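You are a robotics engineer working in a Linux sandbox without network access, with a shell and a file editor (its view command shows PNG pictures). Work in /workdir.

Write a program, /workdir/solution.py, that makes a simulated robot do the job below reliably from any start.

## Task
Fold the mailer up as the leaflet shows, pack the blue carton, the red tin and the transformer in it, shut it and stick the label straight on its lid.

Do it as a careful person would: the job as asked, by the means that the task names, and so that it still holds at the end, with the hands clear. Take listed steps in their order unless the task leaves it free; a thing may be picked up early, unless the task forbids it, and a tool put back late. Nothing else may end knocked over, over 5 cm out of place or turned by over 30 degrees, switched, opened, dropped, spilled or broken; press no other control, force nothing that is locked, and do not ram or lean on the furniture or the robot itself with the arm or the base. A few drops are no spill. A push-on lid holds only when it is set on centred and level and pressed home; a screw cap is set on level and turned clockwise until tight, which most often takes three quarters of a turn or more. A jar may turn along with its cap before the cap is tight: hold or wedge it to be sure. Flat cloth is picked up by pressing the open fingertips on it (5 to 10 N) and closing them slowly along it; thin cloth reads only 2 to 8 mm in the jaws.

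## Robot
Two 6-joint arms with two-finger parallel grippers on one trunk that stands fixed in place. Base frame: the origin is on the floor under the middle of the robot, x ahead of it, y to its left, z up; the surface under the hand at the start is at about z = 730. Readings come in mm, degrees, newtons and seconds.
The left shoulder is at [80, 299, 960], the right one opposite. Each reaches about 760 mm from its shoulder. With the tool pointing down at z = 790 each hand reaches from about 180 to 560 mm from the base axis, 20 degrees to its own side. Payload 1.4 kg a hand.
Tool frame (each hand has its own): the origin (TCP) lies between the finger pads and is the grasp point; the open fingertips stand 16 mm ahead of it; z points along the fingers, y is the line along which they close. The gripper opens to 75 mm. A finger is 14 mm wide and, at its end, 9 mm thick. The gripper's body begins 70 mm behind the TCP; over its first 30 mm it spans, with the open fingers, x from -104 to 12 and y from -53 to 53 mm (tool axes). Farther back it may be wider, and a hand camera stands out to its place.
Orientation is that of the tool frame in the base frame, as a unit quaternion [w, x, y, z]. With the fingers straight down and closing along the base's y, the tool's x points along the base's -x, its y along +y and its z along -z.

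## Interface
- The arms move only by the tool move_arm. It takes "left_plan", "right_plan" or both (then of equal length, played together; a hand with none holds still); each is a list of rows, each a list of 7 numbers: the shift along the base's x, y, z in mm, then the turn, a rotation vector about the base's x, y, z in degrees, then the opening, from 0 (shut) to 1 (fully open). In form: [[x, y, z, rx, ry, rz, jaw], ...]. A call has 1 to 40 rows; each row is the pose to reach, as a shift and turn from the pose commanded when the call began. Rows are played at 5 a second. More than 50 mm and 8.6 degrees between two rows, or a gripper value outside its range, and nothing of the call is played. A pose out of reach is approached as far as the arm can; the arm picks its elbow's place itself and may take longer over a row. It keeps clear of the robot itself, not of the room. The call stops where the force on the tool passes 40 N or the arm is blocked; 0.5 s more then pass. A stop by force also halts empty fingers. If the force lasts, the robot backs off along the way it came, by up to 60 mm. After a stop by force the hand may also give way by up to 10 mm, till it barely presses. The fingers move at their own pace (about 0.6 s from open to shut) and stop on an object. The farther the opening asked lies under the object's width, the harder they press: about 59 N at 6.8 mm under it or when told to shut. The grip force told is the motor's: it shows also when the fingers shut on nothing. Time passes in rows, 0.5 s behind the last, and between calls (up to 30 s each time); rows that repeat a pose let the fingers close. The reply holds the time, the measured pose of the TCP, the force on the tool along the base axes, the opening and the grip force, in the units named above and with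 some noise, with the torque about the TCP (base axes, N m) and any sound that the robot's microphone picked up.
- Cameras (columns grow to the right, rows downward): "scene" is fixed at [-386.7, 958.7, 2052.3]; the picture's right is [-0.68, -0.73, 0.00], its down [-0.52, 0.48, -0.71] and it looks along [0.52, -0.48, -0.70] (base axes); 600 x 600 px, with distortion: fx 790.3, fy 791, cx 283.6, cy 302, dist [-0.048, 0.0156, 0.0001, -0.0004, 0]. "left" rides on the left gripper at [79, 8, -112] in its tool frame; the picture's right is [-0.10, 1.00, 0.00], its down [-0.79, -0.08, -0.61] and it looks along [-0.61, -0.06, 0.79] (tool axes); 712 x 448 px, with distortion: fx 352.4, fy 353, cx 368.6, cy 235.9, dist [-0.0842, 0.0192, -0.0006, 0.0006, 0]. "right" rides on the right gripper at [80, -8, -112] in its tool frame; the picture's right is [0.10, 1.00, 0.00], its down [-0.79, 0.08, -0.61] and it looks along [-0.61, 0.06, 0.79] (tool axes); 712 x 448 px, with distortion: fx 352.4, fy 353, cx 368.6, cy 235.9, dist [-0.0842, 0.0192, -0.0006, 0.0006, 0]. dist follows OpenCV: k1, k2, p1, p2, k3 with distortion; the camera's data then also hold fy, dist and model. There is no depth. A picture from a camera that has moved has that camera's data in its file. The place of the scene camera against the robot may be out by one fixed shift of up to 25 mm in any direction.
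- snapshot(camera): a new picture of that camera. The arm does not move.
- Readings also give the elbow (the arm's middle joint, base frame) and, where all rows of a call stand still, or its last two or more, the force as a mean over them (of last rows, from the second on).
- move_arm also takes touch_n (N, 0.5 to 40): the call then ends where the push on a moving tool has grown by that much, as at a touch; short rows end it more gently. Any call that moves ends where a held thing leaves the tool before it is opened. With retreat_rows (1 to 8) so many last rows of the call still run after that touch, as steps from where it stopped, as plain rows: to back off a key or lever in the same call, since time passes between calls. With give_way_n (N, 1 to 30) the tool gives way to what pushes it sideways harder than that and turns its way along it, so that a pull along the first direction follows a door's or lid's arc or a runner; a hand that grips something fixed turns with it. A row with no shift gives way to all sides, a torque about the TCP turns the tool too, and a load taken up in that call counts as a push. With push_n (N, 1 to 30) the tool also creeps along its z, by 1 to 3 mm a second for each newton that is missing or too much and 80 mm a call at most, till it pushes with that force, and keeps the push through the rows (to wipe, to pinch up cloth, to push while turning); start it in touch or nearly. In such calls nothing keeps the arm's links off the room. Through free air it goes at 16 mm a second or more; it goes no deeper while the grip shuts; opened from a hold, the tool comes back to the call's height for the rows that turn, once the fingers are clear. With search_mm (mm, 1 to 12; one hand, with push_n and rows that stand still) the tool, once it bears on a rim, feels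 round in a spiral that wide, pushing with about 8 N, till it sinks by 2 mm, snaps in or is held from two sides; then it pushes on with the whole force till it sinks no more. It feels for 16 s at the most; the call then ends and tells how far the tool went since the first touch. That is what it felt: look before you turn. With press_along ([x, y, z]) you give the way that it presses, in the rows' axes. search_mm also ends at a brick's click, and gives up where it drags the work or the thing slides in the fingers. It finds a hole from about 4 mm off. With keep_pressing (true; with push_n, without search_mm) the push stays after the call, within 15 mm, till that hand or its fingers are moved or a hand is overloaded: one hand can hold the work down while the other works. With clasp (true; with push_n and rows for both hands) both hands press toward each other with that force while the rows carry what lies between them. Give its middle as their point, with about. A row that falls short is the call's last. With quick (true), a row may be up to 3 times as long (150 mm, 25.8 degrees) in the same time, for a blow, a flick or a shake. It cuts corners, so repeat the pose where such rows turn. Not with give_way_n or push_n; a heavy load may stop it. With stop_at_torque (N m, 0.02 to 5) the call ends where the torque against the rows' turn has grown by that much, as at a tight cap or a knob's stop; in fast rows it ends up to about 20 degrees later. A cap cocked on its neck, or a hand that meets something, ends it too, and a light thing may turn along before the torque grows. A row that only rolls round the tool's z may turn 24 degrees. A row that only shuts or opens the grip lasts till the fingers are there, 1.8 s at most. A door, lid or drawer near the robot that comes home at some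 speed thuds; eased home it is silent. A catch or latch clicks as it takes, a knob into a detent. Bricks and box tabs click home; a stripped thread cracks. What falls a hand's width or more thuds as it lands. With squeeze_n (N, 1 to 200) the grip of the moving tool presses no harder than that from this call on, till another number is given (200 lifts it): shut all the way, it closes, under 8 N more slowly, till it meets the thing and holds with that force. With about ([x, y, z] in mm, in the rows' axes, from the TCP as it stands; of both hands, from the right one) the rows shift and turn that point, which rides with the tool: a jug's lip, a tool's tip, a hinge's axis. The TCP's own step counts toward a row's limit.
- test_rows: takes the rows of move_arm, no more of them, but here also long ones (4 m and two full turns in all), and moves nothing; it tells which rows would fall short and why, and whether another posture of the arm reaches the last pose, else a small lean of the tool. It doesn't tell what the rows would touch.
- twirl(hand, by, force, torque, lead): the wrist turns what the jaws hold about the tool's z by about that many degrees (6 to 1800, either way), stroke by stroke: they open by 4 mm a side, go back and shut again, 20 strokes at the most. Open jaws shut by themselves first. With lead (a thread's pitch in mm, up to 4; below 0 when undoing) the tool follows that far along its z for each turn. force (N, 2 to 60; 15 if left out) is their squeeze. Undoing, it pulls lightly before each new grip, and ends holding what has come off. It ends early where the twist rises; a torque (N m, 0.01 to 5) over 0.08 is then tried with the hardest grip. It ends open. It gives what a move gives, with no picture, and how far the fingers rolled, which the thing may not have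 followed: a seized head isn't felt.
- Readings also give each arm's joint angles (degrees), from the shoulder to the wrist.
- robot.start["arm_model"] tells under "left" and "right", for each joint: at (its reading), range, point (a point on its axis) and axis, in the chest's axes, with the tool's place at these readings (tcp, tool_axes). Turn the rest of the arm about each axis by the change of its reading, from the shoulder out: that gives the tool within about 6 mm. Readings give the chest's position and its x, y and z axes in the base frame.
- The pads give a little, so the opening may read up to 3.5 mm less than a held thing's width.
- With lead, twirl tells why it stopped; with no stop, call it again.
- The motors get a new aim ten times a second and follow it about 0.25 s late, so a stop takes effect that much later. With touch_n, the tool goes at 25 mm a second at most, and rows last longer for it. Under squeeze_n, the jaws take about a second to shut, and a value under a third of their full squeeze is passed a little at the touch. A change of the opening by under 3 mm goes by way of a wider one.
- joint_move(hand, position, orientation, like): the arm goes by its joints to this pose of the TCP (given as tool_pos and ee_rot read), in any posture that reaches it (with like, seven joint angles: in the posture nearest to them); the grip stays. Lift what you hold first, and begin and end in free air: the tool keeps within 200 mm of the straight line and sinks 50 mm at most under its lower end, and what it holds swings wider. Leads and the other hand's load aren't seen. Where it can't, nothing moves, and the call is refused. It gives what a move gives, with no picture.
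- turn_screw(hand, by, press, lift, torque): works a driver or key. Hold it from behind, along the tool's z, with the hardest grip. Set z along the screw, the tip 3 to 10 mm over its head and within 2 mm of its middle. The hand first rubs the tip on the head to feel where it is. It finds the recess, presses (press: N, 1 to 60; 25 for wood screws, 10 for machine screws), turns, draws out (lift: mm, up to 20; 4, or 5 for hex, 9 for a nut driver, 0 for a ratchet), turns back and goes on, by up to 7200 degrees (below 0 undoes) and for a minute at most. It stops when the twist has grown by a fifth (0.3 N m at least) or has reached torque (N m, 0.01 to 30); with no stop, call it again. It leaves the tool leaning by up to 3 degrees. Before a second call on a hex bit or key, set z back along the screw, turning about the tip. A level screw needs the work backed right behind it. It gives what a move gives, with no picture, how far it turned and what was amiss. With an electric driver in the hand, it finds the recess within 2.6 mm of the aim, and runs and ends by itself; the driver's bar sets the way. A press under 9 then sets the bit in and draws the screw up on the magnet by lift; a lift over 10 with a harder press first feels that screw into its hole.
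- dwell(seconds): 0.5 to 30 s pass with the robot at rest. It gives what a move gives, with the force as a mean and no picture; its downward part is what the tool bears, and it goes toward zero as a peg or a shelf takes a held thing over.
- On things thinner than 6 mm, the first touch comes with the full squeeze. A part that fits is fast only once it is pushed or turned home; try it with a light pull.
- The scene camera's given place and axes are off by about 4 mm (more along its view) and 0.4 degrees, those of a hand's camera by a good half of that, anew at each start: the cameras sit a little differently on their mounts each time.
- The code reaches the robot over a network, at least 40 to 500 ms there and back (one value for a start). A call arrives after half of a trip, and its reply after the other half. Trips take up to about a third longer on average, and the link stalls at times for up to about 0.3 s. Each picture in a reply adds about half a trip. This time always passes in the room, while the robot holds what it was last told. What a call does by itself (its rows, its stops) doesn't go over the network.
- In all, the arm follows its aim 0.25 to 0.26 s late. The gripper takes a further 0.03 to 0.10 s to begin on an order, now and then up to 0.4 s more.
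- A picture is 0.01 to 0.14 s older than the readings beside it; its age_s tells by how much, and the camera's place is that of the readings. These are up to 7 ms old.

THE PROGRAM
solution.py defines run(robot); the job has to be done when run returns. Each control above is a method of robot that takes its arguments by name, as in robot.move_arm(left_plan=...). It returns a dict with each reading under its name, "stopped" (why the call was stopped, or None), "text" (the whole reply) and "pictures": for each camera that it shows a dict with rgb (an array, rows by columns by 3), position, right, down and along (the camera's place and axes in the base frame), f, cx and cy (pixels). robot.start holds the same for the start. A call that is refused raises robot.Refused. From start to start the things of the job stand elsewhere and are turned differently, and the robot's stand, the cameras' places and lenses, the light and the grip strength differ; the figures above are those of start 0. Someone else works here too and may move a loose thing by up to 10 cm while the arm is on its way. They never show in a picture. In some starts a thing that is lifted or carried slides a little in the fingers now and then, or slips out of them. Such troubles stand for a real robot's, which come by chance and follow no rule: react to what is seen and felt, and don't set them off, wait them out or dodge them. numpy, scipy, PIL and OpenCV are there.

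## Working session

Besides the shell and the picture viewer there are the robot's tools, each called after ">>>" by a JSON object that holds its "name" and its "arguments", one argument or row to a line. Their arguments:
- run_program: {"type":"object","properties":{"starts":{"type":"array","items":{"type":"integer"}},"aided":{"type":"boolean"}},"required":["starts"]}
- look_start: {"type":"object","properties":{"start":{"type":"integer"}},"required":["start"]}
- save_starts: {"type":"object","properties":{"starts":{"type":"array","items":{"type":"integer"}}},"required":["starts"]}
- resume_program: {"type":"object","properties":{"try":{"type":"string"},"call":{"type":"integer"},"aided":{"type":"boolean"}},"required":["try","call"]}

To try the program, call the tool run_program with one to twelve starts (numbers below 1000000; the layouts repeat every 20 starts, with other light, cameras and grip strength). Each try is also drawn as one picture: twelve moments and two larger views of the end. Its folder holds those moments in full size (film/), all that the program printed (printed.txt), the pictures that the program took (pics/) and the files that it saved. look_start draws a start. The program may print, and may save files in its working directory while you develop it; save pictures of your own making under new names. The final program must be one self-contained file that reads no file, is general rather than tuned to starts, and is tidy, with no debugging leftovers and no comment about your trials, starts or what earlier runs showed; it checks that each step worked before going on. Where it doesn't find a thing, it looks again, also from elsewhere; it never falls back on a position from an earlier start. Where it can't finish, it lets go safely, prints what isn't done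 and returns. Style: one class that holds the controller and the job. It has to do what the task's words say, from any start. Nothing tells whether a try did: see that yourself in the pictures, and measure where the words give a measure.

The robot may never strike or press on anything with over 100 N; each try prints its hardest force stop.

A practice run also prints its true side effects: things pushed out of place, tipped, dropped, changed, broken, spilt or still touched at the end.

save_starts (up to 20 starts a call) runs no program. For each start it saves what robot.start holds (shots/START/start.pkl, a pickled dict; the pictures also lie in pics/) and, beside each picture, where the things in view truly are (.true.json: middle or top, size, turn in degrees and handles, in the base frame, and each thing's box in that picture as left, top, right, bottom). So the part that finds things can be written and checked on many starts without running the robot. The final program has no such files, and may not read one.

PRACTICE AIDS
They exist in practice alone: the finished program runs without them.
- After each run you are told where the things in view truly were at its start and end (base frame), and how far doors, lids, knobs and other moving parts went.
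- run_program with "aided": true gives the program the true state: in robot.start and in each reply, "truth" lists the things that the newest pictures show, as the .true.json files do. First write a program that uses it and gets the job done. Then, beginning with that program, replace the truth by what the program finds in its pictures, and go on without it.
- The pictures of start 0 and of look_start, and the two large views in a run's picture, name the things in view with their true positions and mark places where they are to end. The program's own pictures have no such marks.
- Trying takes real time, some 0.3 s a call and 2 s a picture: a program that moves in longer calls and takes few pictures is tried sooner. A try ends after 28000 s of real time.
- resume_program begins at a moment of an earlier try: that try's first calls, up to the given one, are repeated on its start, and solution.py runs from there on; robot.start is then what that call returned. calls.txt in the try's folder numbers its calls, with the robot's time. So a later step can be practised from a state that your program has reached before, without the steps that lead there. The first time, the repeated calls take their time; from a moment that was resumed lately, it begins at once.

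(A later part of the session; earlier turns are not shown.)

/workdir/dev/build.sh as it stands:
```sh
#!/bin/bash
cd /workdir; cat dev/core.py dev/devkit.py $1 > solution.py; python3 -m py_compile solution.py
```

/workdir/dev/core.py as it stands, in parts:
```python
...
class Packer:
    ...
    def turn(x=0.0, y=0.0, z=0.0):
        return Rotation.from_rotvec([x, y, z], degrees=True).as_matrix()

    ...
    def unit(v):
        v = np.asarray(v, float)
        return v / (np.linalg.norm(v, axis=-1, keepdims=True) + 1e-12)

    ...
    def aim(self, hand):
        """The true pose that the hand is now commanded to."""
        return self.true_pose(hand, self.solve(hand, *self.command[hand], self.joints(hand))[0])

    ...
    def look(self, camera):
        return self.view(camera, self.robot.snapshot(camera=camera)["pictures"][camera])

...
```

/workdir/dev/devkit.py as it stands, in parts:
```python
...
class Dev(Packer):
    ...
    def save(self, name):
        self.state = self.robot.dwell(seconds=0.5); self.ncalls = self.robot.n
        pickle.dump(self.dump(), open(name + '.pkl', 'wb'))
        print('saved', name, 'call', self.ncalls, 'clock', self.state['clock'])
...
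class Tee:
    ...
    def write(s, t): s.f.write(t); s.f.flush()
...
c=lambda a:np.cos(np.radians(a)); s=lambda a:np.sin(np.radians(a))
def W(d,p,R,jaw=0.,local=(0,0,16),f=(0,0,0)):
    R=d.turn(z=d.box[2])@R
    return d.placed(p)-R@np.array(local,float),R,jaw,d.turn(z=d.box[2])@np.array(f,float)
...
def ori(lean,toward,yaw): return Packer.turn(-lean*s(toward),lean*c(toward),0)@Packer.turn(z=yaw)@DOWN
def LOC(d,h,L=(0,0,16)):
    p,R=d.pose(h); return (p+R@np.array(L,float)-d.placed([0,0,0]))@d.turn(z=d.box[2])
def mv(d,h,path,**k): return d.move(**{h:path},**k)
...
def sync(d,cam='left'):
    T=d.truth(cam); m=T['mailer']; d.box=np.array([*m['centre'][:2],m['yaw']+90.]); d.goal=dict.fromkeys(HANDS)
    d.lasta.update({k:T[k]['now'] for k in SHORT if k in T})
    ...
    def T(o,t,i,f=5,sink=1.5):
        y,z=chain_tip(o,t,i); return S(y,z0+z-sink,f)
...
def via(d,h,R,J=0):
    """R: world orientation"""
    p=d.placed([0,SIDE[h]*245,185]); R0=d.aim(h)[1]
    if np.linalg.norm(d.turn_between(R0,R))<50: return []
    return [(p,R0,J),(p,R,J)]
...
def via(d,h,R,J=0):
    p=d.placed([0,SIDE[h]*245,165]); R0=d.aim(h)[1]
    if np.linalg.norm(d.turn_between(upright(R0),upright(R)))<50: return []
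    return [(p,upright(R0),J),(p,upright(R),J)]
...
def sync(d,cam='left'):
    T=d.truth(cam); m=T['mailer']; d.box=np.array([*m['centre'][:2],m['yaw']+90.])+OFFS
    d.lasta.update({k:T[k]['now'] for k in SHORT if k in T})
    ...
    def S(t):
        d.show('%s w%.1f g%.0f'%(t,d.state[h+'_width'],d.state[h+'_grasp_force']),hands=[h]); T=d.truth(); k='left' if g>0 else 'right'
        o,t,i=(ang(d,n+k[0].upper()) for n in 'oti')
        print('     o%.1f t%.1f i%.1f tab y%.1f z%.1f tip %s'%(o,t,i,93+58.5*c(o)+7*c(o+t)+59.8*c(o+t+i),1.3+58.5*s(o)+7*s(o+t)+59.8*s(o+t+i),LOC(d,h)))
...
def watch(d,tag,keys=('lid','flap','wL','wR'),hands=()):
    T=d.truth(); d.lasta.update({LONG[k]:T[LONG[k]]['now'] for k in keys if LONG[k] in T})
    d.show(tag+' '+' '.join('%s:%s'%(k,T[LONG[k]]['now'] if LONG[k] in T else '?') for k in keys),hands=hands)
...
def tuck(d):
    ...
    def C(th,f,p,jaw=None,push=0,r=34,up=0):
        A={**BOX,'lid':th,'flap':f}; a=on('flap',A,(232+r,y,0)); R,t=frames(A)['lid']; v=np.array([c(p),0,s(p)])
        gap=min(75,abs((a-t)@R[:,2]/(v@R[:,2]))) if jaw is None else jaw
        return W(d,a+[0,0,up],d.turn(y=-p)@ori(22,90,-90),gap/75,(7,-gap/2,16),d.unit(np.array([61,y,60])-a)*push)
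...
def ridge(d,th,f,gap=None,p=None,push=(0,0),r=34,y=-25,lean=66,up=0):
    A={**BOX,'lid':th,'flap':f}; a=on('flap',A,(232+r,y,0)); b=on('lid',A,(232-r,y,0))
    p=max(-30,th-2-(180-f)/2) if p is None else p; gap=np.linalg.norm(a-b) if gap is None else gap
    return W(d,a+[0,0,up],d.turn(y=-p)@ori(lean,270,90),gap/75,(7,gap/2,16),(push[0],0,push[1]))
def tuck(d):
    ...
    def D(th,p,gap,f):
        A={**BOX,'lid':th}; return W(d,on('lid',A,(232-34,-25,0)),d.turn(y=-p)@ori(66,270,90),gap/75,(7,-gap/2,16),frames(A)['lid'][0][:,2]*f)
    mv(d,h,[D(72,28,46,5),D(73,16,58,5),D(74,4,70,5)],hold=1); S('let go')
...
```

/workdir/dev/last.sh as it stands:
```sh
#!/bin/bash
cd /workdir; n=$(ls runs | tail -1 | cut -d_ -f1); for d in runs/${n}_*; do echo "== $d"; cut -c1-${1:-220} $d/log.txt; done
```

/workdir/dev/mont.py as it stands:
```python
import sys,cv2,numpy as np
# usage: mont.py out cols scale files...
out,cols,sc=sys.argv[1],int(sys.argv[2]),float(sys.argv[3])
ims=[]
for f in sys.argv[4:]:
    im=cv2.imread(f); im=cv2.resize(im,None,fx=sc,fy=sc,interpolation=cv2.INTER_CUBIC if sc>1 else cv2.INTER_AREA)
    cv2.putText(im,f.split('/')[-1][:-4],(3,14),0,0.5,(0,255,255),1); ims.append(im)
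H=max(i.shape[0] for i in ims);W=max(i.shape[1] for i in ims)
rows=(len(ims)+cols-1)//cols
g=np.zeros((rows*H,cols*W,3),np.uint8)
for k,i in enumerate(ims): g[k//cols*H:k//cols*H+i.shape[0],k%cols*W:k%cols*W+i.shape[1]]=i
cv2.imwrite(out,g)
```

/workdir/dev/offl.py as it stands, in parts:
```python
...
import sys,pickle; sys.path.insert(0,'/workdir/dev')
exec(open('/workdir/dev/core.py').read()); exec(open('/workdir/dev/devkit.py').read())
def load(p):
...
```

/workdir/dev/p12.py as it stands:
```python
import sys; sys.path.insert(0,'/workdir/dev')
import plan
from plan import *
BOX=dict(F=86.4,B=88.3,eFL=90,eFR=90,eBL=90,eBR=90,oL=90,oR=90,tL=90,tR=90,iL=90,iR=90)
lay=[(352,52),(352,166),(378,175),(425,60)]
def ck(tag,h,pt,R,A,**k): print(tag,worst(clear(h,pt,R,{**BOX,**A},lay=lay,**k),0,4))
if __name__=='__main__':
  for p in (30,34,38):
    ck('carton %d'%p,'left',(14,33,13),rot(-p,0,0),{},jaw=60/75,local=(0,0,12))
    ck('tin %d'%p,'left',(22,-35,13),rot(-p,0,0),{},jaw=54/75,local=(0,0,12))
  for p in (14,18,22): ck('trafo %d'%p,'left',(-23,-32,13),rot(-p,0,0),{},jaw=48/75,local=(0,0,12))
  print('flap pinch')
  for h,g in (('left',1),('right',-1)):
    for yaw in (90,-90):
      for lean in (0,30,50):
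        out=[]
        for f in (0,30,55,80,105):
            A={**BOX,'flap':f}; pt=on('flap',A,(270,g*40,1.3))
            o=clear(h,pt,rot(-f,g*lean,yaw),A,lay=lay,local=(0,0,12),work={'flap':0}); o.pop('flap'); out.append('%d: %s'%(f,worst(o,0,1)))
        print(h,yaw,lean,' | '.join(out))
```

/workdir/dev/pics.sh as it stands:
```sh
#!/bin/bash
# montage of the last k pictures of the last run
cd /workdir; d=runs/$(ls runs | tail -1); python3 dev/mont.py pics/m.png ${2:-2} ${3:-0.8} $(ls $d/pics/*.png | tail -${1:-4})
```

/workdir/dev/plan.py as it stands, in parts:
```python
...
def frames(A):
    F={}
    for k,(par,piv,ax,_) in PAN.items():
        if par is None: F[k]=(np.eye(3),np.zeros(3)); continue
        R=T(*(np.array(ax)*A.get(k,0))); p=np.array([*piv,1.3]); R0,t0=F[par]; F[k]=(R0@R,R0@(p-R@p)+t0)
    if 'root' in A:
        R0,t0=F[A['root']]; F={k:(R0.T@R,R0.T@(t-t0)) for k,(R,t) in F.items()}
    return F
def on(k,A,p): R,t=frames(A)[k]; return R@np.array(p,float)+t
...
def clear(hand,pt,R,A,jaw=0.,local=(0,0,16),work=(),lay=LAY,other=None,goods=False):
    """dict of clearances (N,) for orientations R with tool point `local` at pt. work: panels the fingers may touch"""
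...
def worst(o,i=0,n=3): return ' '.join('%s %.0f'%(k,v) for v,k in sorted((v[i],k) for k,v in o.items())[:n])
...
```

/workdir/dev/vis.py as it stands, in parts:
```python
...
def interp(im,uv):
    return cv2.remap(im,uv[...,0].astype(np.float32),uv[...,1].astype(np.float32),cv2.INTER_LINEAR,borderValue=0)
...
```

View /workdir/pics/m.png

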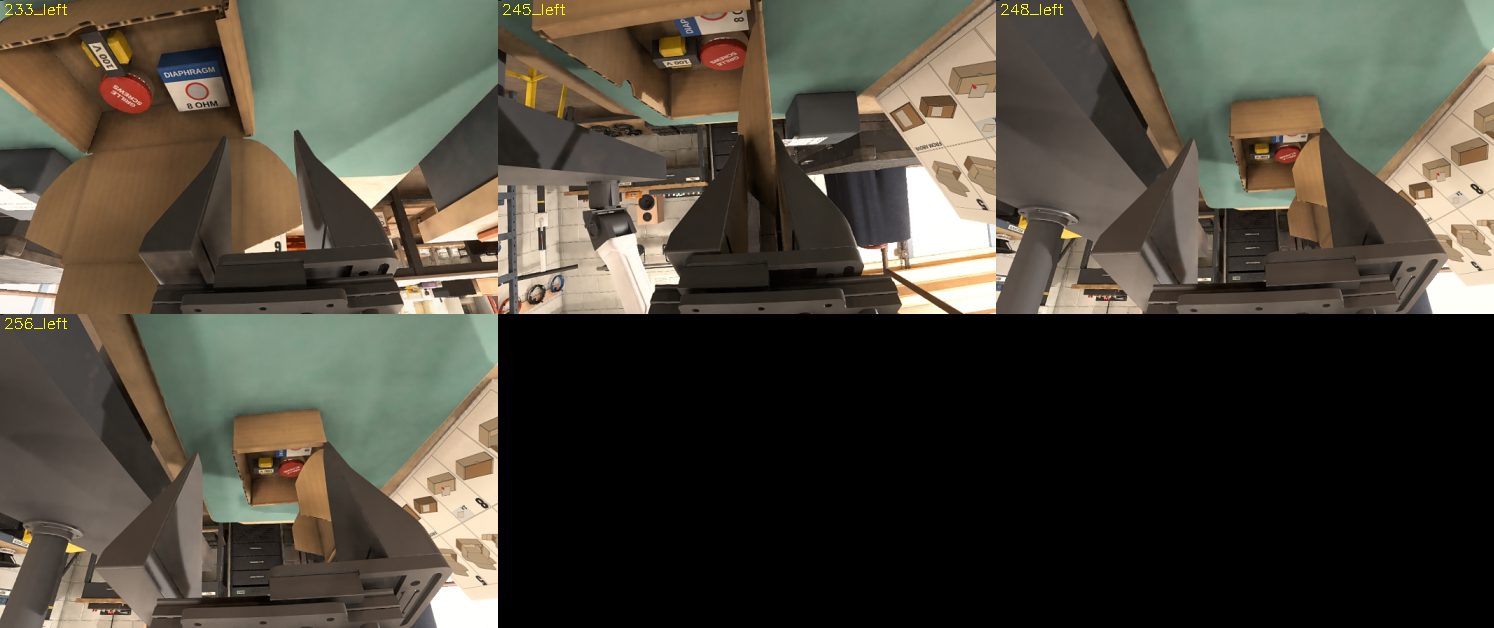

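```bash
cd /workdir/dev; cat > p17.py <<'EOF'
from p12 import *
def line(tag,h,steps,drop=(),**k):
    out=[]
    for name,pt,R,A,*o in steps:
        kk=dict(k,**(o[0] if o else {})); r=clear(h,pt,R,{**BOX,**A},lay=lay,**kk)
        for d in drop: r.pop(d,None)
        out.append('%s: %s'%(name,worst(r,0,1)))
    print(tag,' | '.join(out))
h='right'
for zz in (-7,0,7):
  for lean in (66,74,82):
    st=[]
    for th,f,p,up in ((0,35,-20,25),(0,35,-10,25),(0,38,-30,0),(0,38,-20,0),(4,80,-30,0),(6,113,-30,0),(70,113,34,0),(92,90,0,0)):
        A={'wL':90,'wR':90,'flap':f,'lid':th}; B={**BOX,**A}
        b=on('flap',B,(232+34,-25,-1))+[0,0,up]
        if th>90: b=on('lid',B,(232-34,-25,-1))-[70,0,0]
        st.append(((f,p),b,T(z=zz)@T(y=-p)@ori(lean,270,90),A,dict(jaw=.9 if f<100 else .55,local=(7,34 if f<100 else 20,16))))
    line('%d %d'%(zz,lean),h,st,drop=['lid','flap'])
EOF
python3 p17.py
```

```text
-7 66 (35, -20): joint 41 | (35, -10): joint 48 | (38, -30): joint 35 | (38, -20): joint 41 | (80, -30): wR 28 | (113, -30): wR 18 | (113, 34): F 15 | (90, 0): board 27
-7 74 (35, -20): joint 36 | (35, -10): joint 41 | (38, -30): joint 31 | (38, -20): joint 36 | (80, -30): wR 28 | (113, -30): wR 14 | (113, 34): joint 2 | (90, 0): board 4
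-7 82 (35, -20): joint 34 | (35, -10): joint 37 | (38, -30): joint 31 | (38, -20): joint 34 | (80, -30): wR 28 | (113, -30): wR 10 | (113, 34): joint -20 | (90, 0): board -18
0 66 (35, -20): joint 13 | (35, -10): joint 34 | (38, -30): joint -3 | (38, -20): joint 24 | (80, -30): wR 22 | (113, -30): wR 16 | (113, 34): F 15 | (90, 0): board 27
0 74 (35, -20): joint 28 | (35, -10): joint 32 | (38, -30): joint 24 | (38, -20): joint 28 | (80, -30): wR 22 | (113, -30): wR 18 | (113, 34): joint 10 | (90, 0): board 4
0 82 (35, -20): joint 24 | (35, -10): joint 26 | (38, -30): joint 21 | (38, -20): joint 24 | (80, -30): wR 22 | (113, -30): wR 17 | (113, 34): joint -12 | (90, 0): board -18
7 66 (35, -20): joint -32 | (35, -10): joint -7 | (38, -30): joint -32 | (38, -20): joint -32 | (80, -30): joint -32 | (113, -30): joint 8 | (113, 34): F 15 | (90, 0): board 27
7 74 (35, -20): joint 8 | (35, -10): joint 26 | (38, -30): joint -11 | (38, -20): joint 19 | (80, -30): joint 19 | (113, -30): wR 15 | (113, 34): F 14 | (90, 0): board 4
7 82 (35, -20): joint 15 | (35, -10): joint 17 | (38, -30): joint 13 | (38, -20): joint 15 | (80, -30): joint 14 | (113, -30): joint 14 | (113, 34): joint -0 | (90, 0): board -18
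```

```bash
cd /workdir; python3 - <<'EOF'
s=open('/workdir/dev/devkit.py').read()
s=s.replace("d.turn(y=-p)@ori(lean,270,90),gap/75,(7,gap/2,16),(push[0],0,push[1]))","d.turn(z=-5-d.box[2])@d.turn(y=-p)@ori(lean,270,90),gap/75,(7,gap/2,16),(push[0],0,push[1]))")
s=s.replace("d.turn(y=-p)@ori(66,270,90),gap/75,(7,-gap/2,16)","d.turn(z=-5-d.box[2])@d.turn(y=-p)@ori(66,270,90),gap/75,(7,-gap/2,16)")
open('/workdir/dev/devkit.py','w').write(s)
EOF
python3 -c "
import sys; sys.path.insert(0,'dev')
from plan import *
print(ori(66,270,90))"
cat > dev/e24.py <<'EOF'
def main(robot):
    d = Dev(robot,'/workdir/runs/082_start9/flap.pkl'); sync(d,'left'); print(d.box)
    tuck(d); d.look('scene'); d.look('left'); d.save('shut')
EOF
dev/build.sh dev/e24.py
```

```text
[[-0.  -1.   0. ]
 [-0.4  0.   0.9]
 [-0.9  0.  -0.4]]
```

>>> {"name": "resume_program", "arguments": {
  "try": "082_start9",
  "call": 209,
  "aided": true
}}

```text
start 9: the program ran to its end; ended at 516 s after 21 calls; force stops 0; side effects: spares box flap is still touched; picture: runs/083_start9/film.png
truly, at the start (base frame, mm): mailer middle [324.0, 65.0, 742.0], turned -90.0 degrees; blue carton middle [545.0, 303.0, 752.0], turned 91.0 degrees; mailer inside top [328.0, 65.0, 744.0], turned -90.0 degrees; red tin middle [370.0, 329.0, 751.0], turned -144.0 degrees; transformer middle [545.0, 369.0, 752.0], turned 177.0 degrees; label middle [492.0, -210.0, 816.0], turned -90.0 degrees; mailer right front ear middle [237.0, -51.0, 742.0], turned to -0.0 degrees (shut 90.0, open 0.0); mailer right outer wall middle [324.0, -58.0, 742.0], turned to 0.0 degrees (shut 90.0, open 0.0); mailer right wall top middle [324.0, -90.0, 742.0], turned to -0.0 degrees (shut 90.0, open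 0.0); mailer right inner wall middle [324.0, -122.0, 742.0], turned to -0.0 degrees (shut 90.0, open 0.0); mailer left inner wall middle [324.0, 252.0, 742.0], turned to -0.0 degrees (shut 90.0, open 0.0); mailer front wall middle [236.0, 65.0, 742.0], turned to 0.0 degrees (shut 90.0, open 0.0); mailer left wall top middle [324.0, 220.0, 742.0], turned to -0.0 degrees (shut 90.0, open 0.0); mailer right back ear middle [411.0, -51.0, 742.0], turned to 0.0 degrees (shut 90.0, open 0.0); mailer left outer wall middle [324.0, 187.0, 742.0], turned to 0.0 degrees (shut 90.0, open 0.0); packing board middle [394.0, 65.0, 735.0], turned -90.0 degrees
truly, at the end (base frame, mm): mailer middle [334.0, 53.0, 742.0], turned -86.0 degrees; transformer middle [309.0, 28.0, 755.0], turned -179.0 degrees; label middle [492.0, -210.0, 816.0], turned -90.0 degrees; mailer tuck flap middle [266.0, 49.0, 854.0], turned to 35.6 degrees (shut 90.0, open 0.0); mailer lid middle [341.0, 53.0, 829.0], turned to 59.5 degrees (shut 90.0, open 0.0); mailer right lid wing middle [335.0, -30.0, 811.0], turned to 88.1 degrees (shut 90.0, open 0.0); mailer right wall top middle [340.0, -37.0, 801.0], turned to 87.4 degrees (shut 90.0, open 0.0); mailer front wall middle [273.0, 49.0, 771.0], turned to 86.4 degrees (shut 90.0, open 0.0); mailer right front ear middle [305.0, -39.0, 772.0], turned to 89.5 degrees (shut 90.0, open 0.0); mailer right inner wall middle [339.0, -33.0, 772.0], turned to 91.9 degrees (shut 90.0, open 0.0); mailer right outer wall middle [340.0, -40.0, 772.0], turned to 89.5 degrees (shut 90.0, open 0.0); mailer left lid wing middle [325.0, 135.0, 811.0], turned to 88.2 degrees (shut 90.0, open 0.0); mailer back wall middle [392.0, 57.0, 772.0], turned to 91.3 degrees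 (shut 90.0, open 0.0); mailer left wall top middle [328.0, 143.0, 801.0], turned to 79.8 degrees (shut 90.0, open 0.0); mailer left inner wall middle [329.0, 139.0, 773.0], turned to 99.4 degrees (shut 90.0, open 0.0); mailer left front ear middle [294.0, 141.0, 772.0], turned to 89.5 degrees (shut 90.0, open 0.0)
truly, parts that move: mailer right front ear turns from 90 (shut) to 0 (open) degrees: -0 at the start, -0 to 89.5 on the way, 89.5 at the end; mailer right outer wall turns from 90 (shut) to 0 (open) degrees: 0 at the start, 0 to 89.5 on the way, 89.5 at the end; mailer right wall top turns from 90 (shut) to 0 (open) degrees: -0 at the start, -0 to 87.7 on the way, 87.4 at the end; mailer right inner wall turns from 90 (shut) to 0 (open) degrees: -0 at the start, -0 to 91.9 on the way, 91.9 at the end; mailer left inner wall turns from 90 (shut) to 0 (open) degrees: -0 at the start, -0 to 99.6 on the way, 99.4 at the end; mailer front wall turns from 90 (shut) to 0 (open) degrees: 0 at the start, 0 to 86.4 on the way, 86.4 at the end; mailer left wall top turns from 90 (shut) to 0 (open) degrees: -0 at the start, -0 to 79.8 on the way, 79.8 at the end; mailer right back ear turns from 90 (shut) to 0 (open) degrees: 0 at the start, 0 to 0 on the way, 0 at the end
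```

```bash
cd /workdir; dev/last.sh 200; dev/pics.sh 6 3 0.7
```

```text
== runs/083_start9
[348.6  47.3   7. ]
above w69.7 g0 lid:-0.3 flap:46.9 wL:88.2 wR:88.0 #211 M(343,48,742) y7 t0  r err[ 1.3  0.7 -3. ] F[-0.5 -0.4  2.6]
98 w70.0 g0 lid:22.8 flap:41.0 wL:88.2 wR:88.0 #212 B=91.3 r err[ 2.5  5.7 11.4] F[ 0.4 -0.9  5.1]
firm w69.7 g0 lid:21.0 flap:41.0 wL:88.2 wR:88.0 #213  r err[ 1.9  7.7 19.3] F[ 2.1 -1.8  1.7]
gripped w39.2 g0 lid:23.7 flap:40.7 wL:88.1 wR:88.0 #214 M(343,48,744) y7 t2  r err[ 4.5  4.2 11.6] F[-0.9 -1.9  1.1]
30 w39.2 g0 lid:47.3 flap:40.7 wL:88.1 wR:88.0 #216 M(343,48,745) y7 t3  r err[3.  4.2 8.6] F[3.3 2.6 1.1]
54 w39.2 g0 lid:71.4 flap:40.6 wL:88.4 wR:88.4 #217 M(343,47,742) y7 t0  r err[-2.1  6.7  6.2] F[2.2 1.1 3.2]
60 w39.2 g0 lid:78.5 flap:40.6 wL:88.6 wR:88.6 #219  r err[-1.8  6.6  7.3] F[1.5 0.3 2.3]
66 w39.2 g0 lid:84.7 flap:40.6 wL:88.8 wR:88.8 #220  r err[-2.   6.9  6.6] F[0.3 0.1 3.7]
71 w39.2 g0 lid:86.3 flap:28.4 wL:88.8 wR:88.8 #221 M(344,48,742) y6 t0  r err[-3.3  5.3  0.9] F[-1.2 -2.8  7.5]
let go w69.9 g1 lid:78.1 flap:37.2 wL:88.6 wR:88.6 #223 M(334,53,742) y4 t0  r err[ 7.7  5.5 11.4] F[ 0.5  0.7 -0.3]
shut w74.9 g0 lid:85.7 flap:34.1 wL:88.8 wR:88.8 #224  r err[-4.1  1.2  2. ] F[-0.6  0.3  8. ]
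shut w74.9 g0 lid:85.8 flap:33.3 wL:88.8 wR:88.8 #225  r err[-4.1  1.2  2.1] F[-0.5  0.3  8.2]
off w74.9 g0 lid:59.5 flap:35.6 wL:88.2 wR:88.1 #226  r err[ 1.1 -1.5  1.2] F[-1.   1.4 -1.9]
saved shut call 230 clock 515.8
real 54 s
```

View /workdir/pics/m.png

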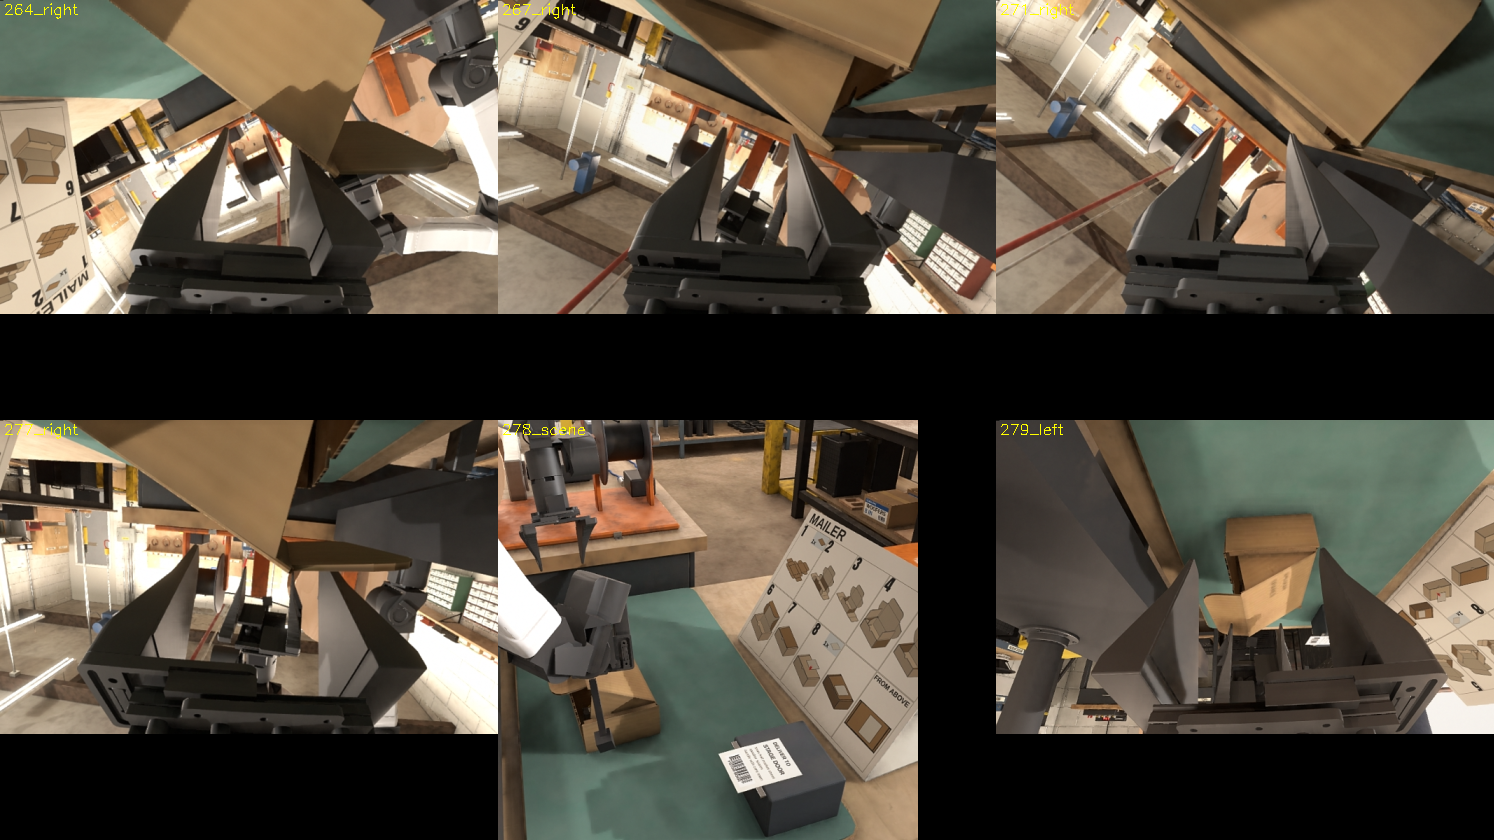

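```bash
cd /workdir
cat >> dev/devkit.py <<'EOF'
def flap_angle(d,h,L):
    p=LOC(d,h,L); hinge=on('lid',BOX,(117.5,0,1.3)); D=np.hypot(p[0]-hinge[0],p[2]-hinge[2])
    return np.degrees(np.arccos(np.clip((D*D-114.5**2-36**2)/(2*114.5*36),-1,1)))-2
def crease_flap(d,f0=0,lean=54):
    h='right'
    def G(th,f,a,jaw=0,r=38,edge=0,out=0,push=0):
        A={**BOX,'lid':th,'flap':f}; p=on('flap',A,(232+r,-35,1.3-1.3*edge)); v=d.unit(d.unit(np.array([61,p[1],60])-p)+.5*frames(A)['flap'][0][:,2]*(f>90))
        R=d.turn(y=-a)@ori(lean,270,90)
        return W(d,p-out*R[:,2],R,jaw,(0,-37.5*jaw*edge,12+4*edge),v*push)
    q=G(0,f0,f0,.6,out=70); mv(d,h,via(d,h,q[1],.6)+[q,G(0,f0,f0,.6)],hold=1)
    mv(d,h,[G(0,f0,f0,.3),G(0,f0,f0,0)],hold=3); watch(d,'pinched w%.1f'%d.state[h+'_width'],hands=[h])
    mv(d,h,[G(0,f,f) for f in (15,30,45,60,74) if f>f0],hold=1); watch(d,'74',hands=[h])
    mv(d,h,[G(0,76,74,j,r=36,edge=1,push=k) for j,k in ((.1,4),(.3,8),(.5,8),(.8,8))],hold=1); watch(d,'opened',hands=[h])
    P=lambda f,a,k:G(np.interp(f,[80,112],[0,-3]),f,a,.8,r=36,edge=1,push=k); L=(0,-30,16)
    mv(d,h,[P(f,a,k) for f,a,k in ((87,68,9),(99,62,10),(112,56,10.5))],hold=1); k=10.5
    for _ in range(4):
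        f=flap_angle(d,h,L); watch(d,'est %.0f k %.1f'%(f,k),hands=[h])
        if f>107: break
        k+=min(2,(112-f)/8); mv(d,h,[P(112,56,k)],hold=1)
    d.state=d.robot.dwell(seconds=5); watch(d,'held',hands=[h])
    mv(d,h,[P(f,56,k) for f,k in((100,6),(80,2),(58,0))]+[G(0,50,52,.8,r=35,edge=.5,out=70)]); watch(d,'released',hands=[h])
def tuck(d):
    h='right'; C=lambda *a,**k:ridge(d,*a,**k); S=lambda t:watch(d,'%s w%.1f g%.0f'%(t,d.state[h+'_width'],d.state[h+'_grasp_force']),hands=[h])
    q=C(0,52,70,up=10); mv(d,h,[(q[0]+[0,-80,30],*q[1:]),q,C(0,58,70)],hold=1); S('above')
    mv(d,h,[C(th,f,70,push=(1,-k)) for th,f,k in((-1,68,2),(-1,80,4),(0,92,6),(2,102,7))],step=10,hold=1); S('102')
    B=lambda th,k=4:(k*s(th-34),-k*c(th-34))
    mv(d,h,[C(4,104,58,push=(0,-7)),C(6,107,48,push=(-1,-6)),C(6,113,push=B(6))],hold=2); S('gripped'); d.look(h)
    for part in ((14,22,30),(38,46,54),(60,),(66,),(71,)):
        mv(d,h,[C(th,113,push=B(th)) for th in part],step=10,hold=1); S(part[-1])
        if part[-1] in(54,71): d.look(h)
    def D(th,p,gap,f):
        A={**BOX,'lid':th}; return W(d,on('lid',A,(232-34,-25,0)),d.turn(z=-5-d.box[2])@d.turn(y=-p)@ori(66,270,90),gap/75,(7,-gap/2,16),frames(A)['lid'][0][:,2]*f)
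    mv(d,h,[D(72,28,46,3),D(73,16,58,3),D(74,4,70,3)],hold=1); S('let go')
    mv(d,h,[D(80,0,75,6),D(86,0,75,8),D(92,0,75,10)],step=8,hold=1); S('shut')
    d.state=d.robot.dwell(seconds=4); S('shut')
    mv(d,h,[D(88,0,75,0),D(70,0,75,0)],hold=1); p,R=d.aim(h); mv(d,h,[(p+[0,0,50],R,1)],hold=8); S('off'); d.look(h)
EOF
cat > dev/e24.py <<'EOF'
def main(robot):
    d = Dev(robot,'/workdir/runs/082_start9/flap.pkl'); sync(d,'left'); print(d.box)
    crease_flap(d,40); sync(d,'left'); d.save('flap'); tuck(d); d.look('scene'); d.look('left'); d.save('shut')
EOF
dev/build.sh dev/e24.py
```

```text
(no output)
```

>>> {"name": "resume_program", "arguments": {
  "try": "082_start9",
  "call": 209,
  "aided": true
}}

```text
start 9: the program ran to its end; ended at 536 s after 31 calls; force stops 0; side effects: none; picture: runs/084_start9/film.png
truly, at the start (base frame, mm): mailer middle [324.0, 65.0, 742.0], turned -90.0 degrees; blue carton middle [545.0, 303.0, 752.0], turned 91.0 degrees; mailer inside top [328.0, 65.0, 744.0], turned -90.0 degrees; red tin middle [370.0, 329.0, 751.0], turned -144.0 degrees; transformer middle [545.0, 369.0, 752.0], turned 177.0 degrees; label middle [492.0, -210.0, 816.0], turned -90.0 degrees; mailer right front ear middle [237.0, -51.0, 742.0], turned to -0.0 degrees (shut 90.0, open 0.0); mailer right outer wall middle [324.0, -58.0, 742.0], turned to 0.0 degrees (shut 90.0, open 0.0); mailer right wall top middle [324.0, -90.0, 742.0], turned to -0.0 degrees (shut 90.0, open 0.0); mailer right inner wall middle [324.0, -122.0, 742.0], turned to -0.0 degrees (shut 90.0, open 0.0); mailer left inner wall middle [324.0, 252.0, 742.0], turned to -0.0 degrees (shut 90.0, open 0.0); mailer front wall middle [236.0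, 65.0, 742.0], turned to 0.0 degrees (shut 90.0, open 0.0); mailer left wall top middle [324.0, 220.0, 742.0], turned to -0.0 degrees (shut 90.0, open 0.0); mailer right back ear middle [411.0, -51.0, 742.0], turned to 0.0 degrees (shut 90.0, open 0.0); mailer left outer wall middle [324.0, 187.0, 742.0], turned to 0.0 degrees (shut 90.0, open 0.0); packing board middle [394.0, 65.0, 735.0], turned -90.0 degrees
truly, at the end (base frame, mm): mailer middle [336.0, 50.0, 742.0], turned -83.0 degrees; blue carton middle [355.0, 97.0, 755.0], turned 96.0 degrees; transformer middle [315.0, 24.0, 755.0], turned -174.0 degrees; label middle [492.0, -210.0, 816.0], turned -90.0 degrees; mailer tuck flap middle [282.0, 43.0, 861.0], turned to 64.5 degrees (shut 90.0, open 0.0); mailer lid middle [349.0, 52.0, 836.0], turned to 50.0 degrees (shut 90.0, open 0.0); mailer right lid wing middle [345.0, -32.0, 821.0], turned to 88.0 degrees (shut 90.0, open 0.0); mailer right wall top middle [347.0, -39.0, 801.0], turned to 87.4 degrees (shut 90.0, open 0.0); mailer front wall middle [276.0, 43.0, 771.0], turned to 86.4 degrees (shut 90.0, open 0.0); mailer right front ear middle [313.0, -43.0, 772.0], turned to 89.5 degrees (shut 90.0, open 0.0); mailer left lid wing middle [324.0, 132.0, 821.0], turned to 88.2 degrees (shut 90.0, open 0.0); mailer right inner wall middle [347.0, -35.0, 772.0], turned to 91.9 degrees (shut 90.0, open 0.0); mailer right outer wall middle [348.0, -43.0, 772.0], turned to 89.5 degrees (shut 90.0, open 0.0); mailer left wall top middle [325.0, 140.0, 801.0], turned to 79.9 degrees (shut 90.0, open 0.0); mailer back wall middle [394.0, 58.0, 772.0], turned to 91.3 degrees (shut 90.0, open 0.0); mailer left front ear middle [290.0, 135.0, 772.0], turned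 to 89.5 degrees (shut 90.0, open 0.0)
truly, parts that move: mailer right front ear turns from 90 (shut) to 0 (open) degrees: -0 at the start, -0 to 89.5 on the way, 89.5 at the end; mailer right outer wall turns from 90 (shut) to 0 (open) degrees: 0 at the start, 0 to 89.5 on the way, 89.5 at the end; mailer right wall top turns from 90 (shut) to 0 (open) degrees: -0 at the start, -0 to 87.6 on the way, 87.4 at the end; mailer right inner wall turns from 90 (shut) to 0 (open) degrees: -0 at the start, -0 to 91.9 on the way, 91.9 at the end; mailer left inner wall turns from 90 (shut) to 0 (open) degrees: -0 at the start, -0 to -0 on the way, -0 at the end; mailer front wall turns from 90 (shut) to 0 (open) degrees: 0 at the start, 0 to 86.4 on the way, 86.4 at the end; mailer left wall top turns from 90 (shut) to 0 (open) degrees: -0 at the start, -0 to 79.9 on the way, 79.9 at the end; mailer right back ear turns from 90 (shut) to 0 (open) degrees: 0 at the start, 0 to 0 on the way, 0 at the end
```

```bash
cd /workdir; dev/last.sh 200; dev/pics.sh 6 3 0.6
```

```text
== runs/084_start9
[348.6  47.3   7. ]
pinched w2.0 lid:-0.6 flap:41.3 wL:88.2 wR:88.0 #212 M(343,48,743) y7 t0  r err[ 2.1  0.3 -0.6] F[-1.4 -1.4  0.3]
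74 lid:-0.9 flap:75.4 wL:88.2 wR:88.0 #213 M(346,49,742) y7 t0  r err[ 1.3 -0.2  2.7] F[-0.5 -1.3  3.5]
opened lid:2.7 flap:74.5 wL:88.1 wR:88.0 #214  r err[2.8 1.4 7.2] F[-0.9  0.7  6.2]
est 153 k 10.5 lid:-3.9 flap:136.3 wL:88.1 wR:88.0 #215  r err[11.   9.7 26.9] F[-0.6 -0.1  0.7]
held lid:-3.5 flap:137.1 wL:88.1 wR:88.0 #216  r err[11.2  9.8 27.6] F[-1.6  1.7  0. ]
released lid:0.6 flap:80.4 wL:88.0 wR:87.9 #217  r err[-0.7  0.2 -0.4] F[ 1.   0.1 -1.7]
saved flap call 219 clock 503.8
above w70.5 g0 lid:0.6 flap:80.4 wL:88.0 wR:87.9 #220  r err[ 0.7  0.5 -2. ] F[ 0.4 -0.2  1.2]
102 w70.6 g0 lid:5.0 flap:109.4 wL:88.0 wR:87.9 #221  r err[-1.2  3.9  7.4] F[0.3 0.2 3.3]
   ! #222 stopped in row 5 (right hand): the held thing left the tool
gripped w36.9 g1 lid:3.7 flap:129.4 wL:88.0 wR:87.9 #223 M(337,50,743) y8 t1  r err[3.2 2.8 7.9] F[-1.5  0.7 -1. ]
30 w40.0 g1 lid:20.1 flap:124.6 wL:88.0 wR:87.9 #225 M(336,50,742) y7 t0 B=91.3 r err[2.4 2.3 2.8] F[ 3.1 -0.5  2.4]
54 w40.0 g1 lid:42.8 flap:128.4 wL:88.0 wR:87.9 #226  r err[ 0.9  1.2 -0.1] F[ 0.6 -1.   4.6]
60 w40.0 g1 lid:49.7 flap:129.4 wL:88.0 wR:87.9 #228  r err[1.3 1.1 0.5] F[-1.1 -2.5  5.3]
66 w39.6 g1 lid:56.7 flap:130.3 wL:88.0 wR:88.0 #229  r err[1.3 1.7 0.5] F[-0.1 -1.1  4.7]
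71 w39.9 g2 lid:62.2 flap:130.5 wL:88.2 wR:88.2 #230  r err[ 1.5  1.9 -0. ] F[0.3 1.5 3.5]
let go w70.0 g1 lid:62.6 flap:83.6 wL:88.2 wR:88.2 #232  r err[-5.   2.5  0.5] F[ 0.2 -0.2  2.4]
shut w75.0 g0 lid:82.8 flap:56.9 wL:88.7 wR:88.7 #233  r err[-4.5  1.1 -0.5] F[ 1.  -1.   6.5]
shut w75.0 g0 lid:83.0 flap:56.2 wL:88.7 wR:88.7 #234  r err[-4.5  1.5 -0.5] F[1.4 1.1 5.8]
off w75.0 g0 lid:50.0 flap:64.5 wL:88.2 wR:88.0 #236  r err[ 2.7  0.3 -1.2] F[ 0.  1. -2.]
saved shut call 240 clock 536.2
real 89 s
```

View /workdir/pics/m.png

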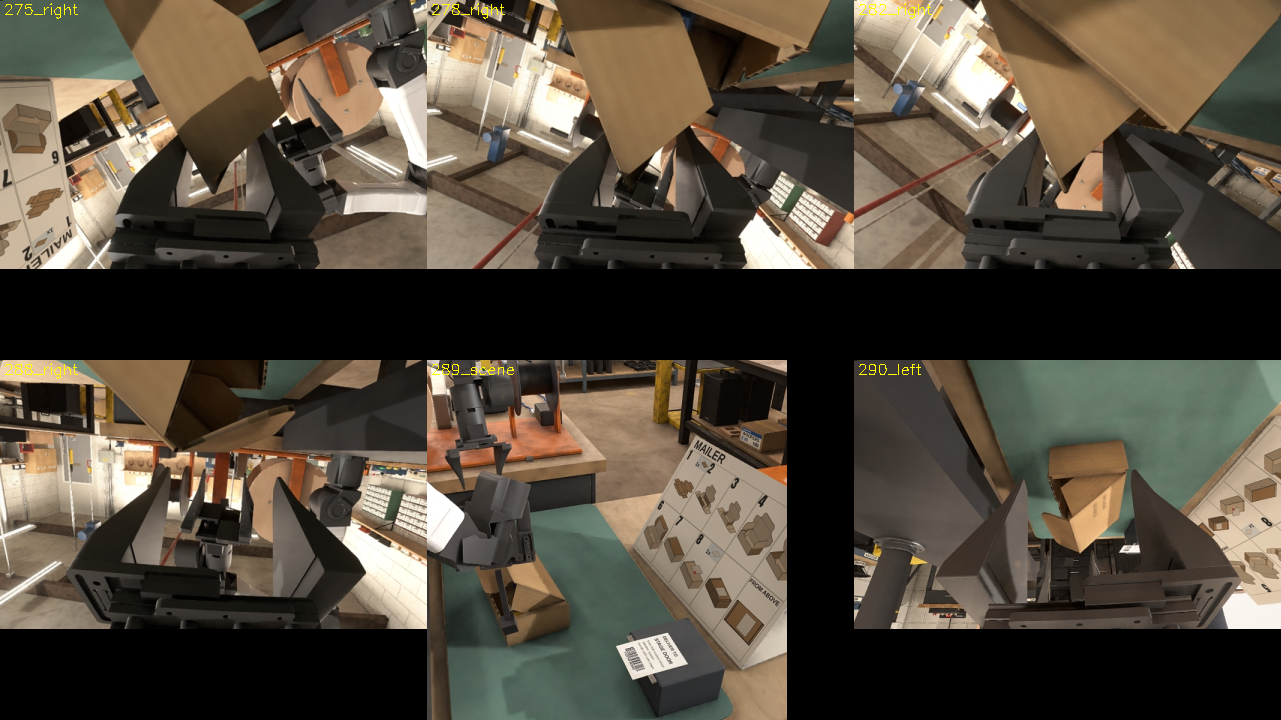

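```bash
cd /workdir
cat >> dev/devkit.py <<'EOF'
def crease_flap(d,f0=0,lean=54):
    h='right'
    def G(th,f,a,jaw=0,r=38,edge=0,out=0,push=0):
        A={**BOX,'lid':th,'flap':f}; p=on('flap',A,(232+r,-35,1.3-1.3*edge))
        R=d.turn(y=-a)@ori(lean,270,90)
        return W(d,p-out*R[:,2],R,jaw,(0,-37.5*jaw*edge,12+4*edge),np.array([.15,0,-1])*push)
    q=G(0,f0,f0,.6,out=70); mv(d,h,via(d,h,q[1],.6)+[q,G(0,f0,f0,.6)],hold=1)
    mv(d,h,[G(0,f0,f0,.3),G(0,f0,f0,0)],hold=3); watch(d,'pinched w%.1f'%d.state[h+'_width'],hands=[h])
    mv(d,h,[G(0,f,f) for f in (15,30,45,60,74) if f>f0],hold=1); watch(d,'74',hands=[h])
    mv(d,h,[G(0,76,74,j,r=37,edge=1,push=k) for j,k in ((.1,3),(.3,5),(.5,5),(.8,5))],hold=1); watch(d,'opened',hands=[h])
    P=lambda f,a,k:G(0,f,a,.8,r=37,edge=1,push=k); L=(0,-30,16)
    mv(d,h,[P(f,a,k) for f,a,k in ((87,68,5.5),(99,62,6),(112,56,6))],hold=1); k=6
    for _ in range(4):
        z=LOC(d,h,L)[2]; watch(d,'z %.0f k %.1f'%(z,k),hands=[h])
        if z<164: break
        k+=min(2,(z-160)*.25); mv(d,h,[P(112,56,k)],hold=1)
    d.state=d.robot.dwell(seconds=4); watch(d,'held',hands=[h])
    mv(d,h,[P(f,56,k) for f,k in((100,4),(80,1),(58,0))]+[G(0,50,52,.8,r=35,edge=.5,out=70)]); watch(d,'released',hands=[h])
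SHUT=dict(BOX,B=91.3)
def ridge(d,th,f,gap=None,p=None,push=(0,0),r=29,y=-25,lean=66,up=0):
    A={**SHUT,'lid':th-1.3,'flap':f}; a=on('flap',A,(232+r,y,0)); b=on('lid',A,(232-r,y,0))
    p=max(-30,th-(180-f)/2) if p is None else p; gap=np.linalg.norm(a-b) if gap is None else gap
    return W(d,a+[0,0,up],d.turn(z=-5-d.box[2])@d.turn(y=-p)@ori(lean,270,90),gap/75,(7,gap/2,16),(push[0],0,push[1]))
def tuck(d):
    h='right'; C=lambda *a,**k:ridge(d,*a,**k); S=lambda t:watch(d,'%s w%.1f g%.0f'%(t,d.state[h+'_width'],d.state[h+'_grasp_force']),hands=[h])
    q=C(-2,50,64,up=10,r=32); mv(d,h,[(q[0]+[0,-80,30],*q[1:]),q,C(-2,56,64,r=32)],hold=1); S('above')
    mv(d,h,[C(th,f,64,push=(1,-k),r=32) for th,f,k in((-3,68,1),(-3,80,3),(-2,92,4),(0,104,5))],step=10,hold=1); S('104')
    B=lambda th,k=3:(k*s(th-30),-k*c(th-30))
    mv(d,h,[C(1,107,50,push=(0,-5),r=31),C(2,112,40,push=(-.5,-4),r=30),C(3,118,push=B(3))],hold=2); S('gripped')
    for part in ((12,21,30,38,46,54,60),(66,73)):
        mv(d,h,[C(th,118,push=B(th)) for th in part],step=10,hold=1); S(part[-1])
    def D(th,p,gap,f):
        A={**SHUT,'lid':th-1.3}; return W(d,on('lid',A,(232-29,-25,0)),d.turn(z=-5-d.box[2])@d.turn(y=-p)@ori(66,270,90),gap/75,(7,-gap/2,16),frames(A)['lid'][0][:,2]*f)
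    mv(d,h,[D(74,34,34,3),D(74,24,42,3),D(75,14,52,3),D(76,4,60,3)],hold=1); S('let go')
    mv(d,h,[D(81,0,62,5),D(86,0,62,7),D(92,0,62,9)],step=8,hold=1); S('shut')
    d.state=d.robot.dwell(seconds=4); S('shut')
    mv(d,h,[D(88,0,62,0),D(70,0,62,0)],hold=1); p,R=d.aim(h); mv(d,h,[(p+[0,0,50],R,1)],hold=8); S('off'); d.look(h)
EOF
dev/build.sh dev/e24.py
```

```text
(no output)
```

>>> {"name": "resume_program", "arguments": {
  "try": "082_start9",
  "call": 209,
  "aided": true
}}

```text
start 9: the program ran to its end; ended at 533 s after 26 calls; force stops 0; side effects: none; picture: runs/085_start9/film.png
truly, at the start (base frame, mm): mailer middle [324.0, 65.0, 742.0], turned -90.0 degrees; blue carton middle [545.0, 303.0, 752.0], turned 91.0 degrees; mailer inside top [328.0, 65.0, 744.0], turned -90.0 degrees; red tin middle [370.0, 329.0, 751.0], turned -144.0 degrees; transformer middle [545.0, 369.0, 752.0], turned 177.0 degrees; label middle [492.0, -210.0, 816.0], turned -90.0 degrees; mailer right front ear middle [237.0, -51.0, 742.0], turned to -0.0 degrees (shut 90.0, open 0.0); mailer right outer wall middle [324.0, -58.0, 742.0], turned to 0.0 degrees (shut 90.0, open 0.0); mailer right wall top middle [324.0, -90.0, 742.0], turned to -0.0 degrees (shut 90.0, open 0.0); mailer right inner wall middle [324.0, -122.0, 742.0], turned to -0.0 degrees (shut 90.0, open 0.0); mailer left inner wall middle [324.0, 252.0, 742.0], turned to -0.0 degrees (shut 90.0, open 0.0); mailer front wall middle [236.0, 65.0, 742.0], turned to 0.0 degrees (shut 90.0, open 0.0); mailer left wall top middle [324.0, 220.0, 742.0], turned to -0.0 degrees (shut 90.0, open 0.0); mailer right back ear middle [411.0, -51.0, 742.0], turned to 0.0 degrees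 (shut 90.0, open 0.0); mailer left outer wall middle [324.0, 187.0, 742.0], turned to 0.0 degrees (shut 90.0, open 0.0); packing board middle [394.0, 65.0, 735.0], turned -90.0 degrees
truly, at the end (base frame, mm): mailer middle [345.0, 49.0, 742.0], turned -83.0 degrees; label middle [492.0, -210.0, 816.0], turned -90.0 degrees; mailer lid middle [345.0, 49.0, 798.0], turned to 91.0 degrees (shut 90.0, open 0.0); mailer right wall top middle [355.0, -41.0, 801.0], turned to 87.3 degrees (shut 90.0, open 0.0); mailer front wall middle [283.0, 41.0, 771.0], turned to 84.7 degrees (shut 90.0, open 0.0); mailer tuck flap middle [288.0, 42.0, 770.0], turned to 88.5 degrees (shut 90.0, open 0.0); mailer right front ear middle [320.0, -45.0, 772.0], turned to 89.5 degrees (shut 90.0, open 0.0); mailer right lid wing middle [354.0, -33.0, 777.0], turned to 88.9 degrees (shut 90.0, open 0.0); mailer right inner wall middle [355.0, -37.0, 772.0], turned to 91.9 degrees (shut 90.0, open 0.0); mailer right outer wall middle [356.0, -44.0, 772.0], turned to 89.5 degrees (shut 90.0, open 0.0); mailer left wall top middle [334.0, 138.0, 801.0], turned to 79.9 degrees (shut 90.0, open 0.0); mailer back wall middle [402.0, 55.0, 772.0], turned to 91.3 degrees (shut 90.0, open 0.0); mailer left front ear middle [299.0, 134.0, 772.0], turned to 89.5 degrees (shut 90.0, open 0.0); mailer left inner wall middle [334.0, 134.0, 773.0], turned to 99.3 degrees (shut 90.0, open 0.0); mailer left outer wall middle [333.0, 141.0, 772.0], turned to 89.6 degrees (shut 90.0, open 0.0); packing board middle [394.0, 65.0, 735.0], turned -90.0 degrees
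truly, parts that move: mailer right front ear turns from 90 (shut) to 0 (open) degrees: -0 at the start, -0 to 89.5 on the way, 89.5 at the end; mailer right outer wall turns from 90 (shut) to 0 (open) degrees: 0 at the start, 0 to 89.5 on the way, 89.5 at the end; mailer right wall top turns from 90 (shut) to 0 (open) degrees: -0 at the start, -0 to 87.6 on the way, 87.3 at the end; mailer right inner wall turns from 90 (shut) to 0 (open) degrees: -0 at the start, -0 to 91.9 on the way, 91.9 at the end; mailer left inner wall turns from 90 (shut) to 0 (open) degrees: -0 at the start, -0 to 99.3 on the way, 99.3 at the end; mailer front wall turns from 90 (shut) to 0 (open) degrees: 0 at the start, 0 to 86.4 on the way, 84.7 at the end; mailer left wall top turns from 90 (shut) to 0 (open) degrees: -0 at the start, -0 to 79.9 on the way, 79.9 at the end; mailer right back ear turns from 90 (shut) to 0 (open) degrees: 0 at the start, 0 to 0 on the way, 0 at the end
```

```bash
cd /workdir; dev/last.sh 200; dev/pics.sh 3 3 0.7
```

```text
== runs/085_start9
[348.6  47.3   7. ]
pinched w2.0 lid:-0.6 flap:41.3 wL:88.2 wR:88.0 #212 M(343,48,743) y7 t0  r err[ 2.1  0.3 -0.6] F[-1.4 -1.4  0.3]
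74 lid:-2.4 flap:77.0 wL:88.2 wR:88.0 #213 M(344,48,743) y7 t0  r err[0.4 1.2 2.9] F[-1.  -1.2  3.5]
opened lid:2.8 flap:72.4 wL:88.1 wR:88.0 #214 M(344,48,742) y7 t0  r err[2.  1.6 5.9] F[-1.1  0.2  4.7]
z 169 k 6.0 lid:0.4 flap:102.0 wL:88.1 wR:88.0 #215  r err[-3.4  1.9 -5.3] F[ 0.3 -1.6  5.1]
z 142 k 8.0 lid:-4.5 flap:128.1 wL:88.1 wR:88.0 #216 M(344,48,743) y7 t1  r err[ 7.7  6.5 19.2] F[-1.8 -1.2  1.8]
held lid:-4.0 flap:131.5 wL:88.1 wR:88.0 #217 M(344,48,742) y7 t0  r err[ 8.6  7.2 21.7] F[-2.4 -0.9  3.9]
released lid:0.5 flap:76.1 wL:88.1 wR:87.9 #218  r err[0.3 1.  0.1] F[ 0.   1.8 -1.2]
saved flap call 220 clock 503.8
above w64.3 g0 lid:0.5 flap:76.1 wL:88.1 wR:87.9 #221  r err[ 1.  -1.3 -1.3] F[ 0.8 -0.6  0.6]
104 w64.6 g1 lid:6.3 flap:103.1 wL:88.1 wR:87.9 #222  r err[-1.8  2.6  3.5] F[1.1 0.8 3.4]
gripped w32.4 g4 lid:8.1 flap:122.3 wL:88.1 wR:87.9 #223 M(344,48,743) y7 t0  r err[0.2 2.  5.1] F[ 4.5 -0.4 -0.4]
   ! #224 stopped in row 4 (right hand): the held thing left the tool
60 w32.5 g3 lid:58.5 flap:119.3 wL:88.1 wR:88.1 #225 M(344,48,742) y7 t0 B=91.3 r err[2.1 1.  2.8] F[ 0.2 -0.3  3.9]
73 w32.6 g3 lid:71.7 flap:119.4 wL:88.5 wR:88.4 #226  r err[2.4 1.4 2.8] F[-0.8  0.4  3.5]
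let go w60.1 g0 lid:75.7 flap:97.5 wL:88.6 wR:88.6 #227 M(345,49,742) y7 t0 F=84.7 r err[0.7 1.6 3.8] F[ 1.1  0.4 -0.2]
shut w62.1 g0 lid:91.0 flap:88.4 wL:? wR:89.0 #228  r err[0.9 0.8 4.2] F[-1.3 -1.2  6.9]
shut w62.1 g0 lid:91.0 flap:88.4 wL:? wR:88.9 #229  r err[0.8 0.8 4.2] F[-0.7  0.3  7.6]
off w74.7 g0 lid:91.0 flap:88.5 wL:? wR:88.9 #231  r err[ 2.7 -0.1  2.8] F[-0.1 -0.3 -1.1]
saved shut call 235 clock 532.8
real 70 s
```

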